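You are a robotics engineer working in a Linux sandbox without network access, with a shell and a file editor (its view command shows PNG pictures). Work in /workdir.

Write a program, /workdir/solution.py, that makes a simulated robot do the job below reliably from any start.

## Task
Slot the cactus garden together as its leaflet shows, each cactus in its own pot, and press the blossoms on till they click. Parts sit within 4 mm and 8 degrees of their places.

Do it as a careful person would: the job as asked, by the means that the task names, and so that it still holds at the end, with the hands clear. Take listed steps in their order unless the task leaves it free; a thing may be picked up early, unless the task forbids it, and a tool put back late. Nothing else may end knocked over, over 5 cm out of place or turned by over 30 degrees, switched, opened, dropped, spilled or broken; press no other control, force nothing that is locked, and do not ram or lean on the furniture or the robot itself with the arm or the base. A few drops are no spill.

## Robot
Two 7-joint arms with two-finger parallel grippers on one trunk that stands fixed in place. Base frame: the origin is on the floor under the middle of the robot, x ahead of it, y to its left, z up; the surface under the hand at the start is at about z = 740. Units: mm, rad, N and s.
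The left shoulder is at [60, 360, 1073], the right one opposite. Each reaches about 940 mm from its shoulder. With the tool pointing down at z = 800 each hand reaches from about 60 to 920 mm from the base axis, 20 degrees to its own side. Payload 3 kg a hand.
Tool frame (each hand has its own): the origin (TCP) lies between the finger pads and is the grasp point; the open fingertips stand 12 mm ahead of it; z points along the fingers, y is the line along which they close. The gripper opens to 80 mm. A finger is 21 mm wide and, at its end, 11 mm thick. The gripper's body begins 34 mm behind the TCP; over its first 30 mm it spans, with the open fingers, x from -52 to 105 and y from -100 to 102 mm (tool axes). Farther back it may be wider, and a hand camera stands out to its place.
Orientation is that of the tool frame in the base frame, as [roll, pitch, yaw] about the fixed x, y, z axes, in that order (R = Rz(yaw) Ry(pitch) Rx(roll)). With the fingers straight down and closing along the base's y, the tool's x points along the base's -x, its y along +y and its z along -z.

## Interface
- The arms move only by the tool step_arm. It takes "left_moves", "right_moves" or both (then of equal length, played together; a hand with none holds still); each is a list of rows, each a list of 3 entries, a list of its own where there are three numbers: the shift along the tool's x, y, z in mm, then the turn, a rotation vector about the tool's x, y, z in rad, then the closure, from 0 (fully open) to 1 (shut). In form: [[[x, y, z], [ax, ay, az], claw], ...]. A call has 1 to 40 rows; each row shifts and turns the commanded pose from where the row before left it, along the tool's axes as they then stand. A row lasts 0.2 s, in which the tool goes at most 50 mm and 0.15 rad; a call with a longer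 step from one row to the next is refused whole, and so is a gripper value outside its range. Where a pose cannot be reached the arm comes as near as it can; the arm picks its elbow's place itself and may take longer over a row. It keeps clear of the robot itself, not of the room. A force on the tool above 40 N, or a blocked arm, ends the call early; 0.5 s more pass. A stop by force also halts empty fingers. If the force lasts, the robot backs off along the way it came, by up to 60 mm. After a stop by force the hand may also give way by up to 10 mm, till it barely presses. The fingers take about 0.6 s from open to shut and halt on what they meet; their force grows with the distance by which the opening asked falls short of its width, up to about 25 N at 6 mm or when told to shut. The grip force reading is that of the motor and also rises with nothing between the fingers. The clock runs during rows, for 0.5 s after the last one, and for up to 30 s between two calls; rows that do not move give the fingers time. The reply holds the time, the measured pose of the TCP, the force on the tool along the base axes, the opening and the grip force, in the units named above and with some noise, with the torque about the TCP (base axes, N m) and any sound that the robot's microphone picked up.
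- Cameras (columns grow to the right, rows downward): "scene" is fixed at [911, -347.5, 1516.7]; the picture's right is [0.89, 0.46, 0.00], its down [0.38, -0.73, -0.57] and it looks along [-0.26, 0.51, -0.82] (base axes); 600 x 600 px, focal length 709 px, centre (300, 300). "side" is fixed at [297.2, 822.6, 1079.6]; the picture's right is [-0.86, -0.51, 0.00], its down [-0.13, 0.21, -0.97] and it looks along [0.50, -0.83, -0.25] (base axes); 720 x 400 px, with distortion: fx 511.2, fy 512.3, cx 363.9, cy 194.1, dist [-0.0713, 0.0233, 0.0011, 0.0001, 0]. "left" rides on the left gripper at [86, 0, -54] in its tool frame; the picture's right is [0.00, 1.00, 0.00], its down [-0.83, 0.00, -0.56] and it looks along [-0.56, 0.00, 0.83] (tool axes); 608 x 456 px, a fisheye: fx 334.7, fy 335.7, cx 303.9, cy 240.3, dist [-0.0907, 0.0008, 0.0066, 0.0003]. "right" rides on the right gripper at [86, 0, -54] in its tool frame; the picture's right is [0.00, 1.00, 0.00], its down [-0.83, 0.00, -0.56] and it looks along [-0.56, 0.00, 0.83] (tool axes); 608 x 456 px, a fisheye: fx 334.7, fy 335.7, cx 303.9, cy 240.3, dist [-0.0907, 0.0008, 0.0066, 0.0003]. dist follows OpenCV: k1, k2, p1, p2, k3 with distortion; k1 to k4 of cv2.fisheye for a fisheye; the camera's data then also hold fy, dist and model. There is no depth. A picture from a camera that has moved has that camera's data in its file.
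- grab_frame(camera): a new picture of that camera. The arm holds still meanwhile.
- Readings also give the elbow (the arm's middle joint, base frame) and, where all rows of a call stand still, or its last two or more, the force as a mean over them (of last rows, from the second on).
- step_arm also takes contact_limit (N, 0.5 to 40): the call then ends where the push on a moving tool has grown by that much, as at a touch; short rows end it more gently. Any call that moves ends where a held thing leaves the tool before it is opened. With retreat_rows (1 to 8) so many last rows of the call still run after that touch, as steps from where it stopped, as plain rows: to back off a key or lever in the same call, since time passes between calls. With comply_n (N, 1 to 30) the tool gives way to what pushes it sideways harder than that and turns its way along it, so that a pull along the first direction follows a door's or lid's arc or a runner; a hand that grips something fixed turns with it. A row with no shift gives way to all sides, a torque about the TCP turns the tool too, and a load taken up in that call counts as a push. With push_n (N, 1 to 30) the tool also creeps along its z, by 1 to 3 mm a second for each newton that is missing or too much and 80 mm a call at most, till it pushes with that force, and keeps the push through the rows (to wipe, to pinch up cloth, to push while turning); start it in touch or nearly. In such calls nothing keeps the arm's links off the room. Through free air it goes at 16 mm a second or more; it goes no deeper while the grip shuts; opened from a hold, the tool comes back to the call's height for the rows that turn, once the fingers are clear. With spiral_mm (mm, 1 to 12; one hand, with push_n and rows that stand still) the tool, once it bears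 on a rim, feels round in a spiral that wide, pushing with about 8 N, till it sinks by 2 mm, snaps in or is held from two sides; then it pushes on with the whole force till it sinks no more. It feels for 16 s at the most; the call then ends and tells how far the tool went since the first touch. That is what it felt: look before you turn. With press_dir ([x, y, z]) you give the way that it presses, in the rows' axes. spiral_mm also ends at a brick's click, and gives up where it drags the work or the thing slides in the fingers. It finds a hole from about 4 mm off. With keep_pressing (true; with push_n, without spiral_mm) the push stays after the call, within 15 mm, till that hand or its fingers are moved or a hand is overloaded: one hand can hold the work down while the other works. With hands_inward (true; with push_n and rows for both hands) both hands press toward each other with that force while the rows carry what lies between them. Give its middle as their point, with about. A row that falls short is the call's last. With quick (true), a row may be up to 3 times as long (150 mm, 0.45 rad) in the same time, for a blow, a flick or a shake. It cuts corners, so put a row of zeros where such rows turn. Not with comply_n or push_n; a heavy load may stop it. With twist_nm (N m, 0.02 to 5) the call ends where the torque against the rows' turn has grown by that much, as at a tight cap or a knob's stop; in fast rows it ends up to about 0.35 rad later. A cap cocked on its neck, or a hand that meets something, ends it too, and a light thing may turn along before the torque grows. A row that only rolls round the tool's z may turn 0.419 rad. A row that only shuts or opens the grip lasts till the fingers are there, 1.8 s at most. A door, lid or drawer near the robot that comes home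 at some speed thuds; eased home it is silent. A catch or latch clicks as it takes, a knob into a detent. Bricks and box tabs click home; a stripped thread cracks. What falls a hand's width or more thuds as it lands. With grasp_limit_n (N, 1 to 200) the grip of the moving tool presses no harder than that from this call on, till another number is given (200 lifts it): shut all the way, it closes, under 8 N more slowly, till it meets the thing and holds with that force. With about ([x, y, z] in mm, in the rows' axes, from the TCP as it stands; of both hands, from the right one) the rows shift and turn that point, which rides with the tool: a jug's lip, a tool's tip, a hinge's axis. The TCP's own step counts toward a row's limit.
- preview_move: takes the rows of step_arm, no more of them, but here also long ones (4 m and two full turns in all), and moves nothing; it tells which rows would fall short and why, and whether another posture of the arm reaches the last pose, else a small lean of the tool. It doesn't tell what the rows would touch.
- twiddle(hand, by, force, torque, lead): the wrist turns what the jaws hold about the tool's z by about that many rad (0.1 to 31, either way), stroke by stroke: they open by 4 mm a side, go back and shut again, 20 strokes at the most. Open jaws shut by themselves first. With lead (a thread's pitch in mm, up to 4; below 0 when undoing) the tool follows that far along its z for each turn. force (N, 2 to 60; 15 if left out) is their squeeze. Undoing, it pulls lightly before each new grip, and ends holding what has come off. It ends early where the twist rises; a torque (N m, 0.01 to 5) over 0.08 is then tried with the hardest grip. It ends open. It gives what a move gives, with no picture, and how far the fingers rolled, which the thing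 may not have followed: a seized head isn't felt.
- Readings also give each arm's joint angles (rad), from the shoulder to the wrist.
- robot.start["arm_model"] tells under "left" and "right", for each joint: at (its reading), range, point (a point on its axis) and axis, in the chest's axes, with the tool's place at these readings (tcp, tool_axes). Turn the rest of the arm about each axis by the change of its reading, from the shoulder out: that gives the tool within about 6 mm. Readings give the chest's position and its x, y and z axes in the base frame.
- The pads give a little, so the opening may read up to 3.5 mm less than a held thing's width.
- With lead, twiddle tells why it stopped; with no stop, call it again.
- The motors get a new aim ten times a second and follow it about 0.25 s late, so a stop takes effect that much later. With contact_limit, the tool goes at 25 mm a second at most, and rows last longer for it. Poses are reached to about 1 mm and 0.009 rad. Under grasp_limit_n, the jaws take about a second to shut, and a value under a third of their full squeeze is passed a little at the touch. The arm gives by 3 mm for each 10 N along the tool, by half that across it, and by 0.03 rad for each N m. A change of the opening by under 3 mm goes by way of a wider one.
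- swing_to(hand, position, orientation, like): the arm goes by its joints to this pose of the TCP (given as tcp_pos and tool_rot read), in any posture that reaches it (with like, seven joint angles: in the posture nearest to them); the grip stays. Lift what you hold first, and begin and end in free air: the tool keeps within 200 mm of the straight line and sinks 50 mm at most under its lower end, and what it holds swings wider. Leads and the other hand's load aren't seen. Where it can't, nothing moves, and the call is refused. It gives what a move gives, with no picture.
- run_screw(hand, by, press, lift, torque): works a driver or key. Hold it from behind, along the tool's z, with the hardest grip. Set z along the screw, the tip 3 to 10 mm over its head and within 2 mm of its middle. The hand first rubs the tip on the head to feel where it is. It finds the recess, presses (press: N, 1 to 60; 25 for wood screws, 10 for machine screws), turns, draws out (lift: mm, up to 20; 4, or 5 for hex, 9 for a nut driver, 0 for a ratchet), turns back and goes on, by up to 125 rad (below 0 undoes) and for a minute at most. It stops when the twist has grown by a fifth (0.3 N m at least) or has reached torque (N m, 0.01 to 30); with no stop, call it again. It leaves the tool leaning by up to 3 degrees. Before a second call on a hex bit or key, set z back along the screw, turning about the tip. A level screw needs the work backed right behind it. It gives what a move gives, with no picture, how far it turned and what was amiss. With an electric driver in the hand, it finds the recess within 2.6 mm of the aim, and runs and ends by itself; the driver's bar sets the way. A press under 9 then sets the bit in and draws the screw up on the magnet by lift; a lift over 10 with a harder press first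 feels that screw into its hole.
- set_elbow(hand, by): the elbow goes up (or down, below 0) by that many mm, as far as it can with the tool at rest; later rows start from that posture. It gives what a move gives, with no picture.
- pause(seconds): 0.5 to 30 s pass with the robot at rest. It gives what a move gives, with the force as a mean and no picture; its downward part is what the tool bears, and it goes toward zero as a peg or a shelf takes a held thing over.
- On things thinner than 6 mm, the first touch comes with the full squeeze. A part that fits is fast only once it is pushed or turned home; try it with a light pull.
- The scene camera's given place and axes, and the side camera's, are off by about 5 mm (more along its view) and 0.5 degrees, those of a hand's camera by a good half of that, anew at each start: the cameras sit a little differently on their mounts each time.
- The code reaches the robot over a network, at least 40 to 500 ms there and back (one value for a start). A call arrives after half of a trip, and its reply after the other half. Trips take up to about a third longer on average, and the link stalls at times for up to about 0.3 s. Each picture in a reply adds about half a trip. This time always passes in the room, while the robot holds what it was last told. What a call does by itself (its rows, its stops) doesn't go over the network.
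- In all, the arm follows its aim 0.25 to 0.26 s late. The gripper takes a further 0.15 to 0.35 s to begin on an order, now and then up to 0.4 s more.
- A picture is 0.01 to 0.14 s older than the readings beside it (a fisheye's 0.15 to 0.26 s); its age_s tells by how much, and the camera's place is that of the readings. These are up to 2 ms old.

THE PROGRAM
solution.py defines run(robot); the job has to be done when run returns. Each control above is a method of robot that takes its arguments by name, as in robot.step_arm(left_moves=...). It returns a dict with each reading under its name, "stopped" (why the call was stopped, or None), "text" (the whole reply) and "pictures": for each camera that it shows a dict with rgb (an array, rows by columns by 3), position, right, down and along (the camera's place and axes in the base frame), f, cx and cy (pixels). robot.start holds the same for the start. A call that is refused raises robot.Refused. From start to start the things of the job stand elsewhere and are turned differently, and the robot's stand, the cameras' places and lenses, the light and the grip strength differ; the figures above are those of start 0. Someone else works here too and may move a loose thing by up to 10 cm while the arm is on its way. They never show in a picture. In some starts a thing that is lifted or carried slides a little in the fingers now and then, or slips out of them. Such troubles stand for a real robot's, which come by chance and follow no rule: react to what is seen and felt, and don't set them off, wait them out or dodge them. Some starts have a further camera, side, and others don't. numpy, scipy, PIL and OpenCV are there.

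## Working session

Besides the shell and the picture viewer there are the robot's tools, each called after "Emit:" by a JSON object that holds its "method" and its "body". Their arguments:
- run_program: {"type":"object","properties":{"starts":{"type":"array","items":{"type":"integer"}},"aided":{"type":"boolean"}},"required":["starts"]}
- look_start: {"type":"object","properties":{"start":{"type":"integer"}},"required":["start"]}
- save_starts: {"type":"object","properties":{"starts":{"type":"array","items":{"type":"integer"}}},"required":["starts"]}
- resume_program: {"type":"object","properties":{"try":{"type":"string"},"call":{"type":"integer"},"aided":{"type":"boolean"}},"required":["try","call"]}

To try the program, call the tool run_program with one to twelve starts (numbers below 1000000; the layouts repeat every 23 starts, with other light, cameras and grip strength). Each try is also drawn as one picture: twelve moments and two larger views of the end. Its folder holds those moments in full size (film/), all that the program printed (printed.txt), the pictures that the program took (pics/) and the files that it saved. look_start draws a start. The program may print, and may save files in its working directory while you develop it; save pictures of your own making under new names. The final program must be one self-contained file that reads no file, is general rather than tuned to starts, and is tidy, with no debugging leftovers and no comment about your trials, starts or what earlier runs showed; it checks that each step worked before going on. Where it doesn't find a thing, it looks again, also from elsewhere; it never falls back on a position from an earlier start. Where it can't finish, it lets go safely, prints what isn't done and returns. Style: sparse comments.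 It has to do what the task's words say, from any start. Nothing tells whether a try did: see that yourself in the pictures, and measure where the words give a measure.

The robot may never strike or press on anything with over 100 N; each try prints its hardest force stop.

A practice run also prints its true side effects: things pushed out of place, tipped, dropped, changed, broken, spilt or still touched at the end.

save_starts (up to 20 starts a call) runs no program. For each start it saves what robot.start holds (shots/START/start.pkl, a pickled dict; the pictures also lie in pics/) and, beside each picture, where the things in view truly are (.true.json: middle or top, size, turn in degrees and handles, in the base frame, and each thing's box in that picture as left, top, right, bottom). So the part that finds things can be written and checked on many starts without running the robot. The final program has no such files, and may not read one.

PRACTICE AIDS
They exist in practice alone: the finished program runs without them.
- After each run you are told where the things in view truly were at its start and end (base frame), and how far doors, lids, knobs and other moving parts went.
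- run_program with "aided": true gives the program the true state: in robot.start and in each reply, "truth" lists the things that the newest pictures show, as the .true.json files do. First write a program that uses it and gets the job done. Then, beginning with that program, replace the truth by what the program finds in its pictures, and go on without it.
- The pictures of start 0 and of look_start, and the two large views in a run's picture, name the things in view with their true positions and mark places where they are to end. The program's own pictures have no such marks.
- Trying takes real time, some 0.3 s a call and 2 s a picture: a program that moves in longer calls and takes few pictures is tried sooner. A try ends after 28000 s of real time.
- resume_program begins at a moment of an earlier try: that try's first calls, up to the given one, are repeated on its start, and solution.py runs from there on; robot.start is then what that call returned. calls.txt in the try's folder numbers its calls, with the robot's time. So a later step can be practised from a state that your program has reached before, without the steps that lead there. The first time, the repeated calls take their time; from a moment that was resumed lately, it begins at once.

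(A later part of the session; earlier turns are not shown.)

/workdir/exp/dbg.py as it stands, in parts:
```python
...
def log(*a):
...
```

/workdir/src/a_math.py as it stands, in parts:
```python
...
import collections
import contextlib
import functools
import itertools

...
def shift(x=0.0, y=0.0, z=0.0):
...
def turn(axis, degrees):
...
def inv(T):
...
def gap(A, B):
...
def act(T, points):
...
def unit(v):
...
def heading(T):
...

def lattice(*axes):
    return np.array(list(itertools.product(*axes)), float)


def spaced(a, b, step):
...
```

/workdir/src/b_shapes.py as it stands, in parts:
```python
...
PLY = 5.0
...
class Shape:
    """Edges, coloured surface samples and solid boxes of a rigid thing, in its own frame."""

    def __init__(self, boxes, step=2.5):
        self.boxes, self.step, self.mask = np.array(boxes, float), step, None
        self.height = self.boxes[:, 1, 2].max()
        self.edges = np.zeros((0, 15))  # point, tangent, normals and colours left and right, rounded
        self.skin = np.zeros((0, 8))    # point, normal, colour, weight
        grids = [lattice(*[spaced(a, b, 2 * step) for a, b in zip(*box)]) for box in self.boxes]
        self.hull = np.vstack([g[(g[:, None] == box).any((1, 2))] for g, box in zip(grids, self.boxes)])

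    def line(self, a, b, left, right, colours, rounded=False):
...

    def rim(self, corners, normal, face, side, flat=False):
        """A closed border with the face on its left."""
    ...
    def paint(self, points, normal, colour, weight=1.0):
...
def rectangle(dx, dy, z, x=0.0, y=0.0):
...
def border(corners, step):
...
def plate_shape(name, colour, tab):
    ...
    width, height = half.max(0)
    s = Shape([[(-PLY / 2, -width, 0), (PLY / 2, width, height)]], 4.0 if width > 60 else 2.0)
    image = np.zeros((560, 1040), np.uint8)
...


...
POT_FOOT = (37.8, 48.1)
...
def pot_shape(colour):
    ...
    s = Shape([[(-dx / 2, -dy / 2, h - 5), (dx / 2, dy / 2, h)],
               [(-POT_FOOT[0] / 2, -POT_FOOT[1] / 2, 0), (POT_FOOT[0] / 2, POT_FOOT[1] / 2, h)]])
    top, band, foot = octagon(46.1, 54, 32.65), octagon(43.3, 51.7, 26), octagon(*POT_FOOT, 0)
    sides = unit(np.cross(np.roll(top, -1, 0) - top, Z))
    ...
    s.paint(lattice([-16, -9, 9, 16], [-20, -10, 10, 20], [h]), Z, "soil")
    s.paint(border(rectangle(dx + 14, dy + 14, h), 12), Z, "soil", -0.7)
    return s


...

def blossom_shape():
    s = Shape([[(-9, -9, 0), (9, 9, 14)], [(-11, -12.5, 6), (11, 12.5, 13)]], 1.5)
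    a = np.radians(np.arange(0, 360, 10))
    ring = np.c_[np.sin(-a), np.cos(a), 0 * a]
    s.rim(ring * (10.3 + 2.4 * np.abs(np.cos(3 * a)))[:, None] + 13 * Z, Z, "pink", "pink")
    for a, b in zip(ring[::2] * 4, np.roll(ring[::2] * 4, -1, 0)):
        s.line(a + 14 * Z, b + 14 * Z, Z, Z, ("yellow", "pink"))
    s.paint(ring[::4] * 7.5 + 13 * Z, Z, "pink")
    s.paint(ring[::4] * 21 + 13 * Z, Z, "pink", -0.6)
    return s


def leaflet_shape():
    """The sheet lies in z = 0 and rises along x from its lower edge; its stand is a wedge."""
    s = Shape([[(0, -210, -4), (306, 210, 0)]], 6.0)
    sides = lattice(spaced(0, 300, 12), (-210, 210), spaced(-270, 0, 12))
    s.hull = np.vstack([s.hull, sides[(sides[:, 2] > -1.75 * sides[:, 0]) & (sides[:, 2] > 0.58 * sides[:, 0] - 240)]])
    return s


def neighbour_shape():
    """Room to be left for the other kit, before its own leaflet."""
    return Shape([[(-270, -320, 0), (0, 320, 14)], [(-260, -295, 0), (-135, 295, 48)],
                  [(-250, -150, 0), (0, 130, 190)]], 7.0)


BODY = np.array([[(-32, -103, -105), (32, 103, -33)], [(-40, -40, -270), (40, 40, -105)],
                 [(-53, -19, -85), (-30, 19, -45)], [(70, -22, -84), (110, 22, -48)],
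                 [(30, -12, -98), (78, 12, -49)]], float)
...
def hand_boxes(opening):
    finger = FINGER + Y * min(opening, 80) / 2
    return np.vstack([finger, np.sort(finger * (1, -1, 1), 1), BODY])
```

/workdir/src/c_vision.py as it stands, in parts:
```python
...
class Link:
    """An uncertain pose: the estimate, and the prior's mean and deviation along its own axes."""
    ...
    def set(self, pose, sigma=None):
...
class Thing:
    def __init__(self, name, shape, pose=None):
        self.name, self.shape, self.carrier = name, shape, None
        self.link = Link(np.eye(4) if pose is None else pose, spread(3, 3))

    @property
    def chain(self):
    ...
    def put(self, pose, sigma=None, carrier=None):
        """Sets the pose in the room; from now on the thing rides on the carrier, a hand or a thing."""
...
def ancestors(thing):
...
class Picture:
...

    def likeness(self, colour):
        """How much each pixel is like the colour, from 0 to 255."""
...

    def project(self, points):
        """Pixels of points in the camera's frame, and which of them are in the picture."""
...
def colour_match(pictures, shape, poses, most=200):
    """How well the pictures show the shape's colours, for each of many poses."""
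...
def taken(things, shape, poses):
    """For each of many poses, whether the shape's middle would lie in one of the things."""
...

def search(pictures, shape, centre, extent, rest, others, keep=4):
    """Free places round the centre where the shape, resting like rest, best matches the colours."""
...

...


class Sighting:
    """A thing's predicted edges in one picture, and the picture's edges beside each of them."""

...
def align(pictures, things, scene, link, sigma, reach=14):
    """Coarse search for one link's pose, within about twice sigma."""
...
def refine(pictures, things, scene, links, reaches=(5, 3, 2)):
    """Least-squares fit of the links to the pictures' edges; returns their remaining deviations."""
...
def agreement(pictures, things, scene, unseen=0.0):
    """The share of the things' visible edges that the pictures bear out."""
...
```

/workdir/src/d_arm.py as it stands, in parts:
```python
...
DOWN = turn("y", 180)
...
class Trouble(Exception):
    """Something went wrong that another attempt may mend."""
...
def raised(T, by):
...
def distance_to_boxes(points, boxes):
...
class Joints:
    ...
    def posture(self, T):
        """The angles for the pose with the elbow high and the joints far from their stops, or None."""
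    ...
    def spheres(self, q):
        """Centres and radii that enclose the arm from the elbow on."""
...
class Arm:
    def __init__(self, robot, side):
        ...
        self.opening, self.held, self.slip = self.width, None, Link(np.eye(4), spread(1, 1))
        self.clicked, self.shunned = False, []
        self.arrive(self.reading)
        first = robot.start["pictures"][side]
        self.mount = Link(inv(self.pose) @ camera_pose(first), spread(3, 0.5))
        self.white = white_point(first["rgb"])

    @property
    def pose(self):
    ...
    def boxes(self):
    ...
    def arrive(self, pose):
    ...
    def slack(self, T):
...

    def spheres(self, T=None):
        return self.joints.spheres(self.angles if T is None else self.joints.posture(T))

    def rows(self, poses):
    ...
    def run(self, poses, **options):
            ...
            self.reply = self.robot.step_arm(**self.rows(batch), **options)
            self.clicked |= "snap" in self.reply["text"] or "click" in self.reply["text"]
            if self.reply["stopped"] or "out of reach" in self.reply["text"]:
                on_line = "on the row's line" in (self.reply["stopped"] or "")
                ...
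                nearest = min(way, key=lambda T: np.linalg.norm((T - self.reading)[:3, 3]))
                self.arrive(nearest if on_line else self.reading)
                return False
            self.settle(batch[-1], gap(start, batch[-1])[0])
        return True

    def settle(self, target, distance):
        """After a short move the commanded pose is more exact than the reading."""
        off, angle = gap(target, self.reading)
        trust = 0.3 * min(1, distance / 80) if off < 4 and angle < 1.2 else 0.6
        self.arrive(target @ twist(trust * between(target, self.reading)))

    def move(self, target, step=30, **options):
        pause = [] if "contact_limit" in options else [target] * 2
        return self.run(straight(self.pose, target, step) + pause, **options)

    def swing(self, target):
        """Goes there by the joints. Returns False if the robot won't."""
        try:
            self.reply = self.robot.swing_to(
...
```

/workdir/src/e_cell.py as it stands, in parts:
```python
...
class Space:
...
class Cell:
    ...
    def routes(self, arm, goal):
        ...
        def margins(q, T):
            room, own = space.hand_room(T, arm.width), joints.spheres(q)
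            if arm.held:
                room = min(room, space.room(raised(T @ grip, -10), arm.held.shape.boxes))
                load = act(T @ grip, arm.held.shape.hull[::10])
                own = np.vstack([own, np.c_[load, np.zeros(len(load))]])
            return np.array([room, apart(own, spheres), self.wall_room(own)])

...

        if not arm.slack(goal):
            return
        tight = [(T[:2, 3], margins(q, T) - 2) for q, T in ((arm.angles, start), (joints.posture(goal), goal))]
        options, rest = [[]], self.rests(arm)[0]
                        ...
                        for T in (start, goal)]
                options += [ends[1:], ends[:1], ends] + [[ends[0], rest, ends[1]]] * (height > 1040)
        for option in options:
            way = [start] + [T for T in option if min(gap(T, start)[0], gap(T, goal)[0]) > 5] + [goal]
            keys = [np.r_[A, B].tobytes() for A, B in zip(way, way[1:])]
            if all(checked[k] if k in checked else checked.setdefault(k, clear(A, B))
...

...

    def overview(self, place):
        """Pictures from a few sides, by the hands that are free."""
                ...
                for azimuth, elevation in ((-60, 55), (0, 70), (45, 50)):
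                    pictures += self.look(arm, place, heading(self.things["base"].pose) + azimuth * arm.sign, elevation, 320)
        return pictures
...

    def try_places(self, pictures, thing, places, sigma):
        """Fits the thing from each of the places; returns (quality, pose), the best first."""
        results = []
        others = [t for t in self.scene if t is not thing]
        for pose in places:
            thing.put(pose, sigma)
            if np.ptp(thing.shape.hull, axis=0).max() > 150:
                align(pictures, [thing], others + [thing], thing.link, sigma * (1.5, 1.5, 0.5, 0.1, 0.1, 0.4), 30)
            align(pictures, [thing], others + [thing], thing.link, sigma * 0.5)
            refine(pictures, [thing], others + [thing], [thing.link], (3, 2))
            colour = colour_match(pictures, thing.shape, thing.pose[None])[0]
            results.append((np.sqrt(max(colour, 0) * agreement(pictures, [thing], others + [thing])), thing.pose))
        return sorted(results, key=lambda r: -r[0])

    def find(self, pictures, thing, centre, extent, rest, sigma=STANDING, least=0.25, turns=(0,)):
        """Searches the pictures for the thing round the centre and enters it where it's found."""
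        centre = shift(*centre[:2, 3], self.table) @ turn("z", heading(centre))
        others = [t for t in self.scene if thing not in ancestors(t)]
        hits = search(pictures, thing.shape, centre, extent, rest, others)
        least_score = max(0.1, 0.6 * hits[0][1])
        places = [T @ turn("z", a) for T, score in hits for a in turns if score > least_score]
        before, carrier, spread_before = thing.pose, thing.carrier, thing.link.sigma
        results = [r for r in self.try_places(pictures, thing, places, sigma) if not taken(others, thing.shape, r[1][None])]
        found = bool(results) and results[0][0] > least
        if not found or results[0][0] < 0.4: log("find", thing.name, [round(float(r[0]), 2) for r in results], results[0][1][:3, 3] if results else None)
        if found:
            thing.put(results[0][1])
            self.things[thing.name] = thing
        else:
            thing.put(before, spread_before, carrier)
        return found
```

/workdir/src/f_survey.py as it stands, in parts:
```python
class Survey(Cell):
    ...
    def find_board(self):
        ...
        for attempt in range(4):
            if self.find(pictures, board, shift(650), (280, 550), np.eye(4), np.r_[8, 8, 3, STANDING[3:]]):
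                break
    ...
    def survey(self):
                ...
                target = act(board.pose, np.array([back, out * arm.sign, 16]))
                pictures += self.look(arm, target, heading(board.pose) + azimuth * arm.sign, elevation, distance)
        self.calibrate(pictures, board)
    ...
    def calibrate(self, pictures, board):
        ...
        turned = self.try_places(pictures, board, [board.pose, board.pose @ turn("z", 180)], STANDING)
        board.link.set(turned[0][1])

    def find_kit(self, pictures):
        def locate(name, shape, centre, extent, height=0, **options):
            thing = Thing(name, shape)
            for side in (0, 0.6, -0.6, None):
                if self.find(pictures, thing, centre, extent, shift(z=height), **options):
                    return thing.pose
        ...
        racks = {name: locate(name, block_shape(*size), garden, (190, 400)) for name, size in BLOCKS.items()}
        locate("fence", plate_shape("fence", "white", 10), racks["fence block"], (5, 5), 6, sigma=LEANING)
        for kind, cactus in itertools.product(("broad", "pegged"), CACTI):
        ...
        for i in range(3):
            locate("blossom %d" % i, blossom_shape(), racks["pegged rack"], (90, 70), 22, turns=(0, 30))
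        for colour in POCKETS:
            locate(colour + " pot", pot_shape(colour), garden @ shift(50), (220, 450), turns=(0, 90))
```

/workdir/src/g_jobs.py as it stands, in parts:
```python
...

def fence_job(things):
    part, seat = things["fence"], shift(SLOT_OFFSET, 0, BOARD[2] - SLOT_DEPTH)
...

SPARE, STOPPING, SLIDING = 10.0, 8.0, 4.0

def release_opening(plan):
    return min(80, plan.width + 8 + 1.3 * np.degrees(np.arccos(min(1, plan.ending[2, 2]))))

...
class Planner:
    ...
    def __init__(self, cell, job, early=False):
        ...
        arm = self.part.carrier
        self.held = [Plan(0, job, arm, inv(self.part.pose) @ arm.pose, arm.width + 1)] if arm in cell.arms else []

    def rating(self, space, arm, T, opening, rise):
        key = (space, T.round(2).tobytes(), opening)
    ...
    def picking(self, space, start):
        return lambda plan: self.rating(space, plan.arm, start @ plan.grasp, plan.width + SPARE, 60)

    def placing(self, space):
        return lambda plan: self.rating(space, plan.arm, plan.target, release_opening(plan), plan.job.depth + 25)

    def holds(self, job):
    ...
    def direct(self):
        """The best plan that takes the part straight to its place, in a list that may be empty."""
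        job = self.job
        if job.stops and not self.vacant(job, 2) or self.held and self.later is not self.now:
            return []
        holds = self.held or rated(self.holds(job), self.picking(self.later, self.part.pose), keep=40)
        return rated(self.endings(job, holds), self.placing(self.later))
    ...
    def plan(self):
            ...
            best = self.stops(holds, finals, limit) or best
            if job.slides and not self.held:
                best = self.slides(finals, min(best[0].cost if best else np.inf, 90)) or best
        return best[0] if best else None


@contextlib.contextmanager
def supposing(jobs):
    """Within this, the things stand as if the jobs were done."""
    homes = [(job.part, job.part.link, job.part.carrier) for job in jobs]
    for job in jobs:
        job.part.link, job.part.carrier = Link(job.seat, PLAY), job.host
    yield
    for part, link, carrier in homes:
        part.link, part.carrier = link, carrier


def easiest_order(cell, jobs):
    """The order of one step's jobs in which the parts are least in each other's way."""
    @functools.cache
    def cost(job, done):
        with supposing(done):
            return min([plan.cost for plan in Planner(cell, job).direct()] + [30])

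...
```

View /workdir/v/a.png

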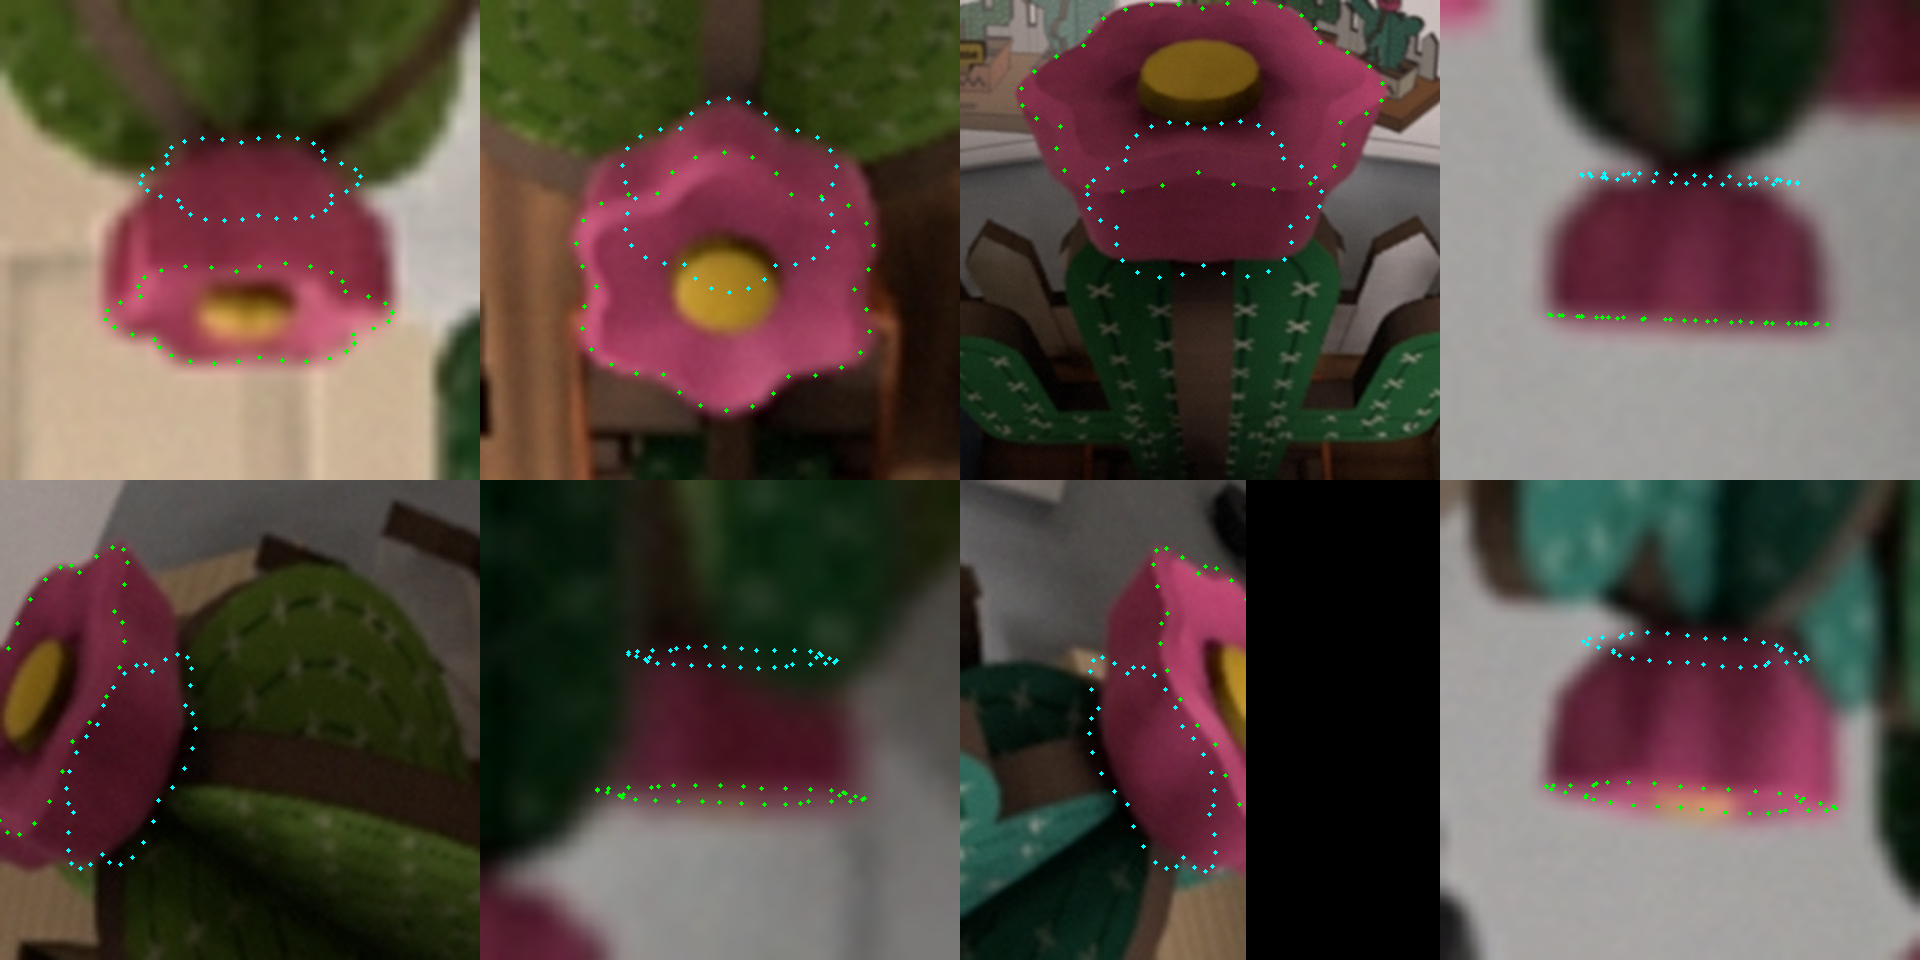

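```bash
cd /workdir; cp -r src /tmp/src_025; cat > /tmp/p3.py <<'E'
exec(open('/workdir/tools/ed.py').read())
# ---- shapes
f='src/b_shapes.py'
sub(f,'''    """Edges, coloured surface samples and solid boxes of a rigid thing, in its own frame."""

    def __init__(self, boxes, step=2.5):
        self.boxes, self.step, self.mask = np.array(boxes, float), step, None
        self.height = self.boxes[:, 1, 2].max()
''','''    """Edges, coloured surface samples and solid boxes of a rigid thing, in its own frame.

    falls: the ways it may lie after a fall; guise: the turn about z after which its colours look the same."""

    def __init__(self, boxes, step=2.5, colour=None, falls=(), guise=0):
        self.boxes, self.step, self.mask = np.array(boxes, float), step, None
        self.colour, self.falls, self.guise = colour, falls, guise
        self.height, self.size = self.boxes[:, 1, 2].max(), np.ptp(self.boxes, axis=(0, 1))
''')
sub(f,'''    s = Shape([[(-PLY / 2, -width, 0), (PLY / 2, width, height)]], 4.0 if width > 60 else 2.0)''',
'''    s = Shape([[(-PLY / 2, -width, 0), (PLY / 2, width, height)]], 4.0 if width > 60 else 2.0, colour,
              [np.eye(4), turn("y", 90), turn("x", 90)])''')
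sub(f,'''(POT_FOOT[0] / 2, POT_FOOT[1] / 2, h)]])
''','''(POT_FOOT[0] / 2, POT_FOOT[1] / 2, h)]],
              2.5, colour, [np.eye(4), turn("y", 96), turn("x", 95), turn("x", 180)], 90)
''')
sub(f,'''    s.paint(border(rectangle(dx + 14, dy + 14, h), 12), Z, "soil", -0.7)
''','''    s.paint(border(rectangle(dx + 14, dy + 14, h), 12), Z, "soil", -0.7)
    s.paint(lattice([-15, 0, 15], [-20, -7, 7, 20], [0]), -Z, colour)
''')
span(f,'def blossom_shape','def leaflet_shape','''def blossom_shape():
    s = Shape([[(-9, -9, 0), (9, 9, 14)], [(-11, -12.5, 6), (11, 12.5, 13)]],
              1.5, "pink", [np.eye(4), turn("y", 90), turn("x", 180)], 30)
    a = np.radians(np.arange(0, 360, 10))
    ring = np.c_[np.sin(-a), np.cos(a), 0 * a]
    petals = ring * (10.3 + 2.4 * np.abs(np.cos(3 * a)))[:, None]
    s.rim(petals + 13 * Z, Z, "pink", "pink")
    for p, q in zip(ring[::2] * 4, np.roll(ring[::2] * 4, -1, 0)):
        s.line(p + 14 * Z, q + 14 * Z, Z, Z, ("yellow", "pink"))
    tips = petals[np.cos(6 * a) > 0]
    tiers, below = [0.58 * tips, 0.92 * tips + 5 * Z, tips + 13 * Z], np.tile(-Z, (len(tips), 1))
    for low, high in zip(tiers, tiers[1:]):
        walls = unit(np.cross(np.roll(low, -1, 0) - low, high - low))
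        for i in range(len(tips)):
            s.line(low[i], high[i], walls[i - 1], walls[i], ("pink", "pink"), True)
            s.line(low[i], low[i - 1], below[i - 1], walls[i - 1], ("pink", "pink"), True)
            s.paint(0.45 * (low + high)[i:i + 1], walls[i], "pink", 0.05)
        below = walls
    s.paint(ring[::4] * 7.5 + 13 * Z, Z, "pink")
    s.paint(ring[::9] * 2 + 14 * Z, Z, "yellow", 0.3)
    s.paint(ring[::4] * 21 + 13 * Z, Z, "pink", -0.6)
    s.hull = s.edges[::2, :3]
    return s


''')
sub(f,'''    return np.vstack([finger, np.sort(finger * (1, -1, 1), 1), BODY])
''','''    return np.vstack([finger, np.sort(finger * (1, -1, 1), 1), BODY])


@functools.cache
def hand_shape(opening):
    return Shape(np.vstack([hand_boxes(opening), [[(-48, -100, -270), (48, 100, -55)]]]), 3.0)
''')
# ---- vision
f='src/c_vision.py'
sub(f,'''        self.name, self.shape, self.carrier = name, shape, None
''','''        self.name, self.shape, self.carrier = name, shape, None
        self.origin = self.aim = None  # where it was picked up, and where it's being taken
        self.missing = self.strayed = self.clicked = False
''')
sub(f,'''    def likeness(self, colour):''','''    def without(self, things):
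        """A copy in which the things have lost their colour."""
        blank = copy.copy(self)
        blank.chroma, blank.maps = self.chroma.copy(), {}
        for thing in things:
            uv, seen = self.project(act(inv(self.pose) @ thing.pose, thing.shape.hull))
            if seen.any():
                cv2.fillConvexPoly(blank.chroma, cv2.convexHull(uv[seen].astype(np.int32)), (0, 0))
        return blank

    def likeness(self, colour):''')
span(f,'def search(','class Sighting','''def scattered(centre, extent):
    """Random places and headings round the centre."""
    count = int(np.clip(np.prod(extent) / 5, 3000, 24000) if np.prod(extent) != 150 ** 2 else 12000)
    places = np.random.default_rng(0).uniform(-1, 1, (count, 3)) * (*extent, np.pi)
    T = np.tile(np.eye(4), (count, 1, 1))
    T[:, :3, :3] = Rotation.from_euler("z", places[:, 2:]).as_matrix()
    T[:, :2, 3] = places[:, :2]
    return centre @ T


def tumbled(shape, poses):
    """The poses, some of them leaning, set down where they are or on something low that stands there."""
    rng, poses, count = np.random.default_rng(1), poses.copy(), len(poses)
    lean = rng.normal(0, 0.3, (count, 3)) * (rng.random((count, 1)) < 0.4)
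    poses[:, :3, :3] = Rotation.from_rotvec(lean).as_matrix() @ poses[:, :3, :3]
    corners = np.vstack([lattice(*box.T) for box in shape.boxes])
    poses[:, 2, 3] += rng.choice((0, 0, 0, 16, 22, 38), count) - (poses[:, 2, :3] @ corners.T).min(1)
    return poses


def search(pictures, shape, poses, others, keep, tilting):
    """Leads many poses to the few free ones at which the shape best matches the colours."""
    rng, middle = np.random.default_rng(0), shift(z=shape.height / 2)
    score = colour_match(pictures, shape, poses, 30)
    for count, brood, mm, rad in ((6 * keep, 60, 9, 0.3), (3 * keep, 60, 4, 0.12), (2 * keep, 60, 2, 0.05), (keep, 1, 0, 0)):
        chosen, score, poses = [], score - taken(others, shape, poses), poses @ middle
        marks = np.c_[poses[:, :3, 3], poses[:, :3, 2] * 30 * tilting]
        for i in np.argsort(-score)[:2000]:
            if len(chosen) < count and (np.linalg.norm(marks[chosen] - marks[i], axis=1) > 22).all():
                chosen.append(i)
        poses = np.repeat(poses[chosen], brood, 0)
        noise = rng.normal(size=(len(poses), 6)) * (mm, mm, tilting * mm / 2, tilting * rad / 2, tilting * rad / 2, rad)
        noise[::brood] = 0
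        poses[:, :3, 3] += noise[:, :3]
        poses[:, :3, :3] = Rotation.from_rotvec(noise[:, 3:]).as_matrix() @ poses[:, :3, :3]
        poses = poses @ inv(middle)
        score = colour_match(pictures, shape, poses)
    return list(zip(poses, score))


''')
sub(f,'''int(np.clip(np.prod(extent) / 5, 3000, 24000) if np.prod(extent) != 150 ** 2 else 12000)''','int(np.clip(np.prod(extent) / 3, 3000, 24000))')
sub('src/a_math.py','import contextlib\n','import contextlib\nimport copy\n')
# ---- arm
f='src/d_arm.py'
sub(f,"        self.clicked, self.shunned = False, []\n","        self.shunned = []  # poses at which something went wrong\n")
sub(f,'''    def spheres(self, T=None):
        return self.joints.spheres(self.angles if T is None else self.joints.posture(T))
''','''    def spheres(self, T=None, q=None):
        """Spheres round the arm and what it holds, as it stands or with the hand at T."""
        q = self.angles if T is None else self.joints.posture(T) if q is None else q
        if not self.held:
            return self.joints.spheres(q)
        load = act((self.pose if T is None else T) @ inv(self.pose) @ self.held.pose, self.held.shape.hull[::10])
        return np.vstack([self.joints.spheres(q), np.c_[load, np.zeros(len(load))]])
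''')
sub(f,'''            self.clicked |= "snap" in self.reply["text"] or "click" in self.reply["text"]
''','')
sub(f,'''                self.arrive(nearest if on_line else self.reading)
                return False
            self.settle(batch[-1], gap(start, batch[-1])[0])
        return True
''','''                self.arrive(nearest if on_line else self.reading)
                self.check_hold()
                return False
            self.settle(batch[-1], gap(start, batch[-1])[0])
            self.check_hold()
        return True

    def check_hold(self):
        """Notes a click of the held part; raises Trouble if the fingers have lost it."""
        part = self.held
        if not part:
            return
        part.clicked |= "snap" in self.reply["text"] or "click" in self.reply["text"]
        if "left the tool" in (self.reply["stopped"] or "") or self.width < 0.6 * part.shape.size.min():
            self.held, part.missing, part.strayed = None, True, True
            part.put(part.pose)
            raise Trouble("the %s has slipped out of the hand" % part.name)
''')
sub(f,'''            self.arrive(self.reading)
            raise Trouble("the %s hand was stopped on its way: %s" % (self.side, self.reply["stopped"]))
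        self.settle(target, 100)
''','''            self.arrive(self.reading)
            self.check_hold()
            raise Trouble("the %s hand was stopped on its way: %s" % (self.side, self.reply["stopped"]))
        self.settle(target, 100)
        self.check_hold()
''')
# ---- cell
f='src/e_cell.py'
sub(f,'''            room, own = space.hand_room(T, arm.width), joints.spheres(q)
            if arm.held:
                room = min(room, space.room(raised(T @ grip, -10), arm.held.shape.boxes))
                load = act(T @ grip, arm.held.shape.hull[::10])
                own = np.vstack([own, np.c_[load, np.zeros(len(load))]])
''','''            room, own = space.hand_room(T, arm.width), arm.spheres(T, q)
            if arm.held:
                room = min(room, space.room(raised(T @ grip, -10), arm.held.shape.boxes))
''')
sub(f,'''        if not arm.slack(goal):
            return
''','''        def in_stages(A, B):
            """The straight way with two stops, at which the hand is turned as the joints would turn it."""
            a, b = joints.posture(A), joints.posture(B)
            stops = [] if a is None or b is None else [(f, joints.frames(a + f * (b - a))[2]) for f in (1 / 3, 2 / 3)]
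            return [A] + [shift(*(A + f * (B - A) - T)[:3, 3]) @ T for f, T in stops] + [B]

        if not arm.slack(goal):
            return
''')
sub(f,'''                options += [ends[1:], ends[:1], ends] + [[ends[0], rest, ends[1]]] * (height > 1040)
''','''                options += [ends[1:], ends[:1], ends]
                if height > 1000:
                    options += [in_stages(*ends), [ends[0], rest, ends[1]]]
''')
sub(f,'''    def overview(self, place):''','''    def overview(self, place, distance=320):''')
sub(f,'''azimuth * arm.sign, elevation, 320)''','''azimuth * arm.sign, elevation, distance)''')
span(f,'    def try_places',None,'''    def try_places(self, pictures, thing, places, sigma):
        """Fits the thing from each of the places, leaving it where it was; returns (quality, pose), the best first."""
        results, link, carrier = [], thing.link, thing.carrier
        scene = [t for t in self.scene if t is not thing] + [thing]
        for pose in places:
            thing.link, thing.carrier = Link(pose, sigma), None
            if thing.shape.size.max() > 150:
                align(pictures, [thing], scene, thing.link, sigma * (1.5, 1.5, 0.5, 0.1, 0.1, 0.4), 30)
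            align(pictures, [thing], scene, thing.link, sigma * 0.5)
            refine(pictures, [thing], scene, [thing.link], (3, 2))
            colour = colour_match(pictures, thing.shape, thing.pose[None])[0]
            results.append((np.sqrt(max(colour, 0) * agreement(pictures, [thing], scene)), thing.pose))
        thing.link, thing.carrier = link, carrier
        return sorted(results, key=lambda r: -r[0])

    def seek(self, pictures, thing, guesses, sigma, tilting=False):
        """Searches the pictures for the thing, from sets of random poses; returns (quality, pose), the best first."""
        shape, others = thing.shape, [t for t in self.scene if thing not in ancestors(t)]
        twins = [t for t in others if t.shape.colour == shape.colour]
        blanked = [picture.without(twins) for picture in pictures] if tilting else pictures
        hits = [hit for poses in guesses for hit in search(blanked, shape, poses, others, 4, tilting)]
        hits.sort(key=lambda hit: -hit[1])
        places = [T @ turn("z", angle) for T, score in hits[:8] for angle in {0, shape.guise}
                  if score > max(0.1, 0.6 * hits[0][1])]
        return [r for r in self.try_places(pictures, thing, places, sigma) if not taken(others, shape, r[1][None])]

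    def find(self, pictures, thing, centre, extent, height=0, sigma=STANDING):
        """Searches for a thing that stands round the centre and enters it where it's found."""
        centre = shift(*centre[:2, 3], self.table + height) @ turn("z", heading(centre))
        results = self.seek(pictures, thing, [scattered(centre, extent)], sigma)
        if not results or results[0][0] < 0.4: log("find", thing.name, [round(float(r[0]), 2) for r in results], results[0][1][:3, 3] if results else None)
        if not results or results[0][0] < 0.25:
            return False
        thing.put(results[0][1], sigma)
        self.things[thing.name] = thing
        return True


''')
f='src/f_survey.py'
sub(f,'(280, 550), np.eye(4), np.r_','(280, 550), 0, np.r_')
sub(f,'''        board.link.set(turned[0][1])''','''        board.link.set(turned[0][1], STANDING)''')
sub(f,'def locate(name, shape, centre, extent, height=0, **options):','def locate(name, shape, centre, extent, height=0, sigma=STANDING):')
sub(f,'shift(z=height), **options)','height, sigma)')
sub(f,', sigma=LEANING)',', LEANING)',3)
sub(f,', 22, turns=(0, 30))',', 22)')
sub(f,', (220, 450), turns=(0, 90))',', (220, 450))')
# ---- jobs
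f='src/g_jobs.py'
sub(f,'''def fence_job(things):''','''def pinches(part):
    """Ways of pinching a part from above, however it lies."""
    shape, grasps = part.shape, []
    frames = [turn("x", 90), turn("x", -90)] + [turn("z", a) for a in range(0, 360, shape.guise or 90)]
    for frame, angle in itertools.product(frames, range(0, 360, 10)):
        frame = frame @ turn("y", angle)
        slant = gap(shift(*part.pose[:3, 3]) @ DOWN @ turn("z", heading(DOWN @ part.pose @ frame)), part.pose @ frame)[1]
        hull = act(inv(frame), shape.hull)
        for x in spaced(hull[:, 0].min() + 5, hull[:, 0].max() - 5, 6) if slant < 45 else ():
            band = hull[np.abs(hull[:, 0] - x) < 10.5]
            for depth in (3.5, 8, 13, 20):
                tips = band[:, 2].min() + depth
                gripped = band[band[:, 2] < tips]
                sides = gripped[:, 1].min(), gripped[:, 1].max()
                small, large = sorted((gripped[np.abs(gripped[:, 1] - side) < 1.2][:, ::2] for side in sides), key=len)
                touch, width = np.ptp(large, axis=0), sides[1] - sides[0]
                opposed = (np.abs(small.mean(0) - large.mean(0)) < touch / 2 + 2).all()
                if opposed and touch.max() > 5 and 0.8 * shape.size.min() < width < 73:
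                    lever = abs(x - hull[:, 0].mean()) + abs(np.mean(sides) - hull[:, 1].mean())
                    cost = slant / 8 + 50 / touch.max() + 20 / depth + lever / 20 + abs(large[:, 0].mean() - x) / 2
                    grasps.append((frame @ shift(x, np.mean(sides), tips - 12), width, cost))
    return grasps


def brushes(part, pose, grasp, opening):
    """Whether the open hand would touch the part, standing at that pose, as it rises from the grasp."""
    return any(distance_to_boxes(act(inv(raised(pose @ grasp, h)) @ pose, part.shape.hull), hand_boxes(opening)) < -1
               for h in (0, 6, 12, 24, 40))


def fence_job(things):''')
sub(f,'''        slant = gap(shift(*part.pose[:3, 3]) @ DOWN @ turn("z", heading(DOWN @ part.pose @ frame)), part.pose @ frame)[1]
''','''        slant = tilt(part.pose @ frame @ DOWN)
''')
sub('src/a_math.py','''def lattice(''','''def tilt(T):
    return np.degrees(np.arccos(np.clip(T[2, 2], -1, 1)))


def lattice(''')
sub(f,'SPARE, STOPPING, SLIDING = 10.0, 8.0, 4.0','SPARE = 10.0\nSTOPPING, SLIDING, RELAYING = 8.0, 4.0, 25.0')
sub(f,'np.degrees(np.arccos(min(1, plan.ending[2, 2]))))','tilt(plan.ending))')
sub(f,'''        return lambda plan: self.rating(space, plan.arm, start @ plan.grasp, plan.width + SPARE, 60)

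    def placing(self, space):
        return lambda plan: self.rating(space, plan.arm, plan.target, release_opening(plan), plan.job.depth + 25)
''','''        def rate(plan):
            if tilt(start) > 5 and brushes(self.part, start, plan.grasp, plan.width + SPARE):
                return np.inf
            return self.rating(space, plan.arm, start @ plan.grasp, plan.width + SPARE, 60)
        return rate

    def placing(self, space):
        def rate(plan):
            if self.held and brushes(self.part, plan.target @ inv(plan.grasp), plan.grasp, release_opening(plan)):
                return np.inf
            return self.rating(space, plan.arm, plan.target, release_opening(plan), plan.job.depth + 25)
        return rate

    def taking(self, first):
        """Rates holds by the room that they leave to the other hand at its first hold."""
        giver = Space([Thing("hand", hand_shape(round(first.width + SPARE)), first.grasp)], -np.inf)

        def rate(plan):
            room = 15 * (plan.arm is not first.arm)
            for back in (0, 10, 25, 50):
                room = giver.hand_room(plan.grasp @ shift(z=-back), plan.width + SPARE, room) if room > 3 else 0
            return 60 / room - 4 if room > 3 else np.inf
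        return rate
''')
sub(f,'''        job = self.job
        if job.stops and not self.vacant(job, 2) or self.held and self.later is not self.now:
            return []
''','''        job = self.job
        if not self.ready:
            return []
''')
sub(f,'''if arm in cell.arms else []
''','''if arm in cell.arms else []
        self.ready = not job.stops or self.vacant(job, 2) and not (early and (self.held or self.part.strayed))
''')
sub(f,'''            if job.slides and not self.held:''','''            if job.slides and not self.held and tilt(self.part.pose) < 3 and self.part.pose[2, 3] < self.cell.table + 3:''')
sub(f,'''        return best[0] if best else None

''','''        return best[0] if best else None

    def relay(self, limit):
        """Plans for one hand to hold the part anyhow and for the other to take it over; None if they cost more."""
        job, start, limit, best = self.job, self.part.pose, limit - RELAYING, None
        if limit < 0:
            return None
        finals = rated(self.endings(job, self.holds(job)), self.placing(self.later), limit, 200)
        seconds = finals * self.ready
        if job.stops and finals:
            seconds += self.stops([h for h in self.holds(job.stops[0]) if h.cost < 4], finals, limit, 200)
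        seconds = list({(p.arm, id(p.grasp)): p for p in sorted(seconds, key=lambda p: -p.cost)}.values())
        lying = Job(self.part, job.host, inv(job.host.pose) @ start, 0, () if self.held else pinches(self.part), (0,))
        firsts = self.held or rated(self.endings(lying, self.holds(lying)), self.picking(self.now, start), limit, 80)
        for first in firsts:
            for second in rated(seconds, self.taking(first), limit - first.cost):
                best, limit = (first, second), first.cost + second.cost
        return best

''')
E
python3 /tmp/p3.py; grep -n "tilt" src/*.py | grep -v "tilting" | cut -c1-150
```

```text
src/a_math.py:61:def tilt(T):
src/g_jobs.py:27:def grasps_on(part, height, width, yaws, tilts, cost=0.0):
src/g_jobs.py:28:    grasps = [(shift(z=height) @ turn("z", yaw) @ turn("y", tilt) @ DOWN, width, cost + abs(tilt) / 10)
src/g_jobs.py:29:              for yaw in yaws for tilt in tilts]
src/g_jobs.py:41:        for tilt, low in lattice(TILTS + (38, -38, 45, -45), (8, 4, -1)) if skew < 23 or not aside else ():
src/g_jobs.py:42:            cost = abs(tilt) / 10 + abs(aside) / 3 + min(skew, 20) / 6 + 0.65 * (8 - low)
src/g_jobs.py:43:            grasps.append((frame @ shift(z=POT[2] - low) @ turn("y", tilt) @ DOWN, np.ptp(span), cost))
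src/g_jobs.py:50:    for yaw, tilt, roll in lattice(range(0, 360, 15), (0, 15, -15, 30, -30), (15, -15, 25, -25)):
src/g_jobs.py:51:        T = turn("z", yaw) @ turn("y", tilt) @ turn("x", roll) @ DOWN
src/g_jobs.py:54:        touches.append((shift(*POT[2] * Z - lowest) @ T, 0, abs(tilt) / 15 + abs(roll) / 20))
src/g_jobs.py:64:        slant = tilt(part.pose @ frame @ DOWN)
src/g_jobs.py:132:    grasps = [(shift(z=height) @ turn("y", side * tilt) @ turn("z", yaw) @ DOWN, 66, 1.5 * (height - 27))
src/g_jobs.py:133:              for height, tilt, side, yaw in lattice((27, 28.5, 30), range(40, 66, 2), (1, -1), (0, 180))]
src/g_jobs.py:161:    return min(80, plan.width + 8 + 1.3 * tilt(plan.ending))
src/g_jobs.py:209:            if tilt(start) > 5 and brushes(self.part, start, plan.grasp, plan.width + SPARE):
src/g_jobs.py:301:            if job.slides and not self.held and tilt(self.part.pose) < 3 and self.part.pose[2, 3] < self.cell.table + 3:
```

```bash
cd /workdir; sed -i 's/^def tilt(T)/def leaning(T)/' src/a_math.py; sed -i -E 's/\btilt\((part\.pose|plan\.ending|start|self\.part)/leaning(\1/' src/g_jobs.py; for r in $(grep -l "left the tool" runs/*/replies.txt | cut -d/ -f2); do n=$(grep -B1 "left the tool" runs/$r/replies.txt | head -1 | cut -d' ' -f1); echo == $r; tools/rp.sh $r $((n-2)) $((n+1)) | cut -c1-260; awk -v n=$n '$1>=n-3 && $1<=n+6' runs/$r/moves.txt; done
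```

```text
== 020_start19
78 grab_frame  n=0 {'camera': 'left'}
79 swing_to  n=0 left [816.6, 178.4, 840.0] [-3.134, -0.001, 2.956] [0.7, -0.1, -0.3] 41.4 0.0
80 swing_to  n=0 left [815.6, 179.6, 839.5] [-3.134, -0.001, 2.956] [0.2, -1.0, -0.2] 0.2 20.3 stopped (left hand): the held thing left the tool; the commanded pose is now the measured one
81 step_arm L n=1 {} [815.7, 180.1, 839.6] [-3.134, -0.001, 2.956] [-1.1, -0.5, 0.4] 0.2 20.0
77 orange pot [800.0, 183.0, 809.0] yaw -102.0 tilt 3
79 orange pot [818.0, 229.0, 769.0] yaw -95.0 tilt 84
80 orange pot [819.0, 237.0, 765.0] yaw -37.0 tilt 86
82 slotted block [690.0, 279.0, 751.0] yaw -97.0 tilt 0
== 024_start5
148 step_arm L n=4 {} [667.6, 117.4, 833.9] [-3.139, -0.007, -0.006] [-0.6, -0.2, -0.6] 52.0 40.7
149 grab_frame  n=0 {'camera': 'left'}
150 swing_to  n=0 left [703.2, 122.7, 839.3] [3.14, -0.003, -3.139] [-0.6, 1.1, 0.1] 0.2 31.8 stopped (left hand): the held thing left the tool; the commanded pose is now the measured one
151 step_arm L n=1 {} [703.2, 122.7, 839.2] [3.14, -0.003, -3.139] [-1.0, -0.7, 0.0] 0.2 31.7
147 blue pot [669.0, 118.0, 797.0] yaw 90.0 tilt 0
148 blue pot [668.0, 118.0, 822.0] yaw 90.0 tilt 0
150 blue pot [705.0, 117.0, 769.0] yaw -88.0 tilt 8
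== 025_start2
219 step_arm L n=2 {} [660.2, -14.8, 789.4] [-3.139, -0.264, 0.281] [0.3, -0.6, -0.3] 62.8 0.2
220 step_arm L n=1 {} [660.2, -14.5, 790.0] [-3.139, -0.264, 0.281] [0.4, 0.1, -0.2] 51.9 24.4
221 step_arm L n=6 {'contact_limit': 10} [660.6, -16.7, 814.7] [-3.141, -0.259, 0.281] [0.0, -0.6, -0.1] 0.0 14.3 stopped in row 6 (left hand): the held thing left the tool; the commanded pose is now the measured one
222 step_arm L n=1 {} [660.6, -16.7, 814.6] [-3.141, -0.259, 0.281] [-0.1, -1.1, 0.9] 0.0 15.3
221 orange pot [665.0, -11.0, 772.0] yaw 108.0 tilt 0
== 025_start22
558 step_arm R n=1 {} [702.5, -86.8, 868.8] [3.133, 0.037, -1.797] [0.4, -0.2, 0.4] 22.3 24.7
559 step_arm R n=5 {'contact_limit': 10} [701.6, -86.6, 895.1] [3.133, 0.039, -1.799] [-0.1, 0.0, -1.4] 0.3 19.3
560 step_arm R n=4 {} [701.5, -86.9, 894.9] [3.133, 0.037, -1.799] [0.4, -0.8, 0.8] 0.3 18.5 stopped in row 1 (right hand): the held thing left the tool; the commanded pose is now the measured one
561 swing_to  n=0 right [702.9, -88.4, 901.8] [-3.138, -0.004, -1.631] [0.6, 0.3, -0.5] 0.3 18.5
```

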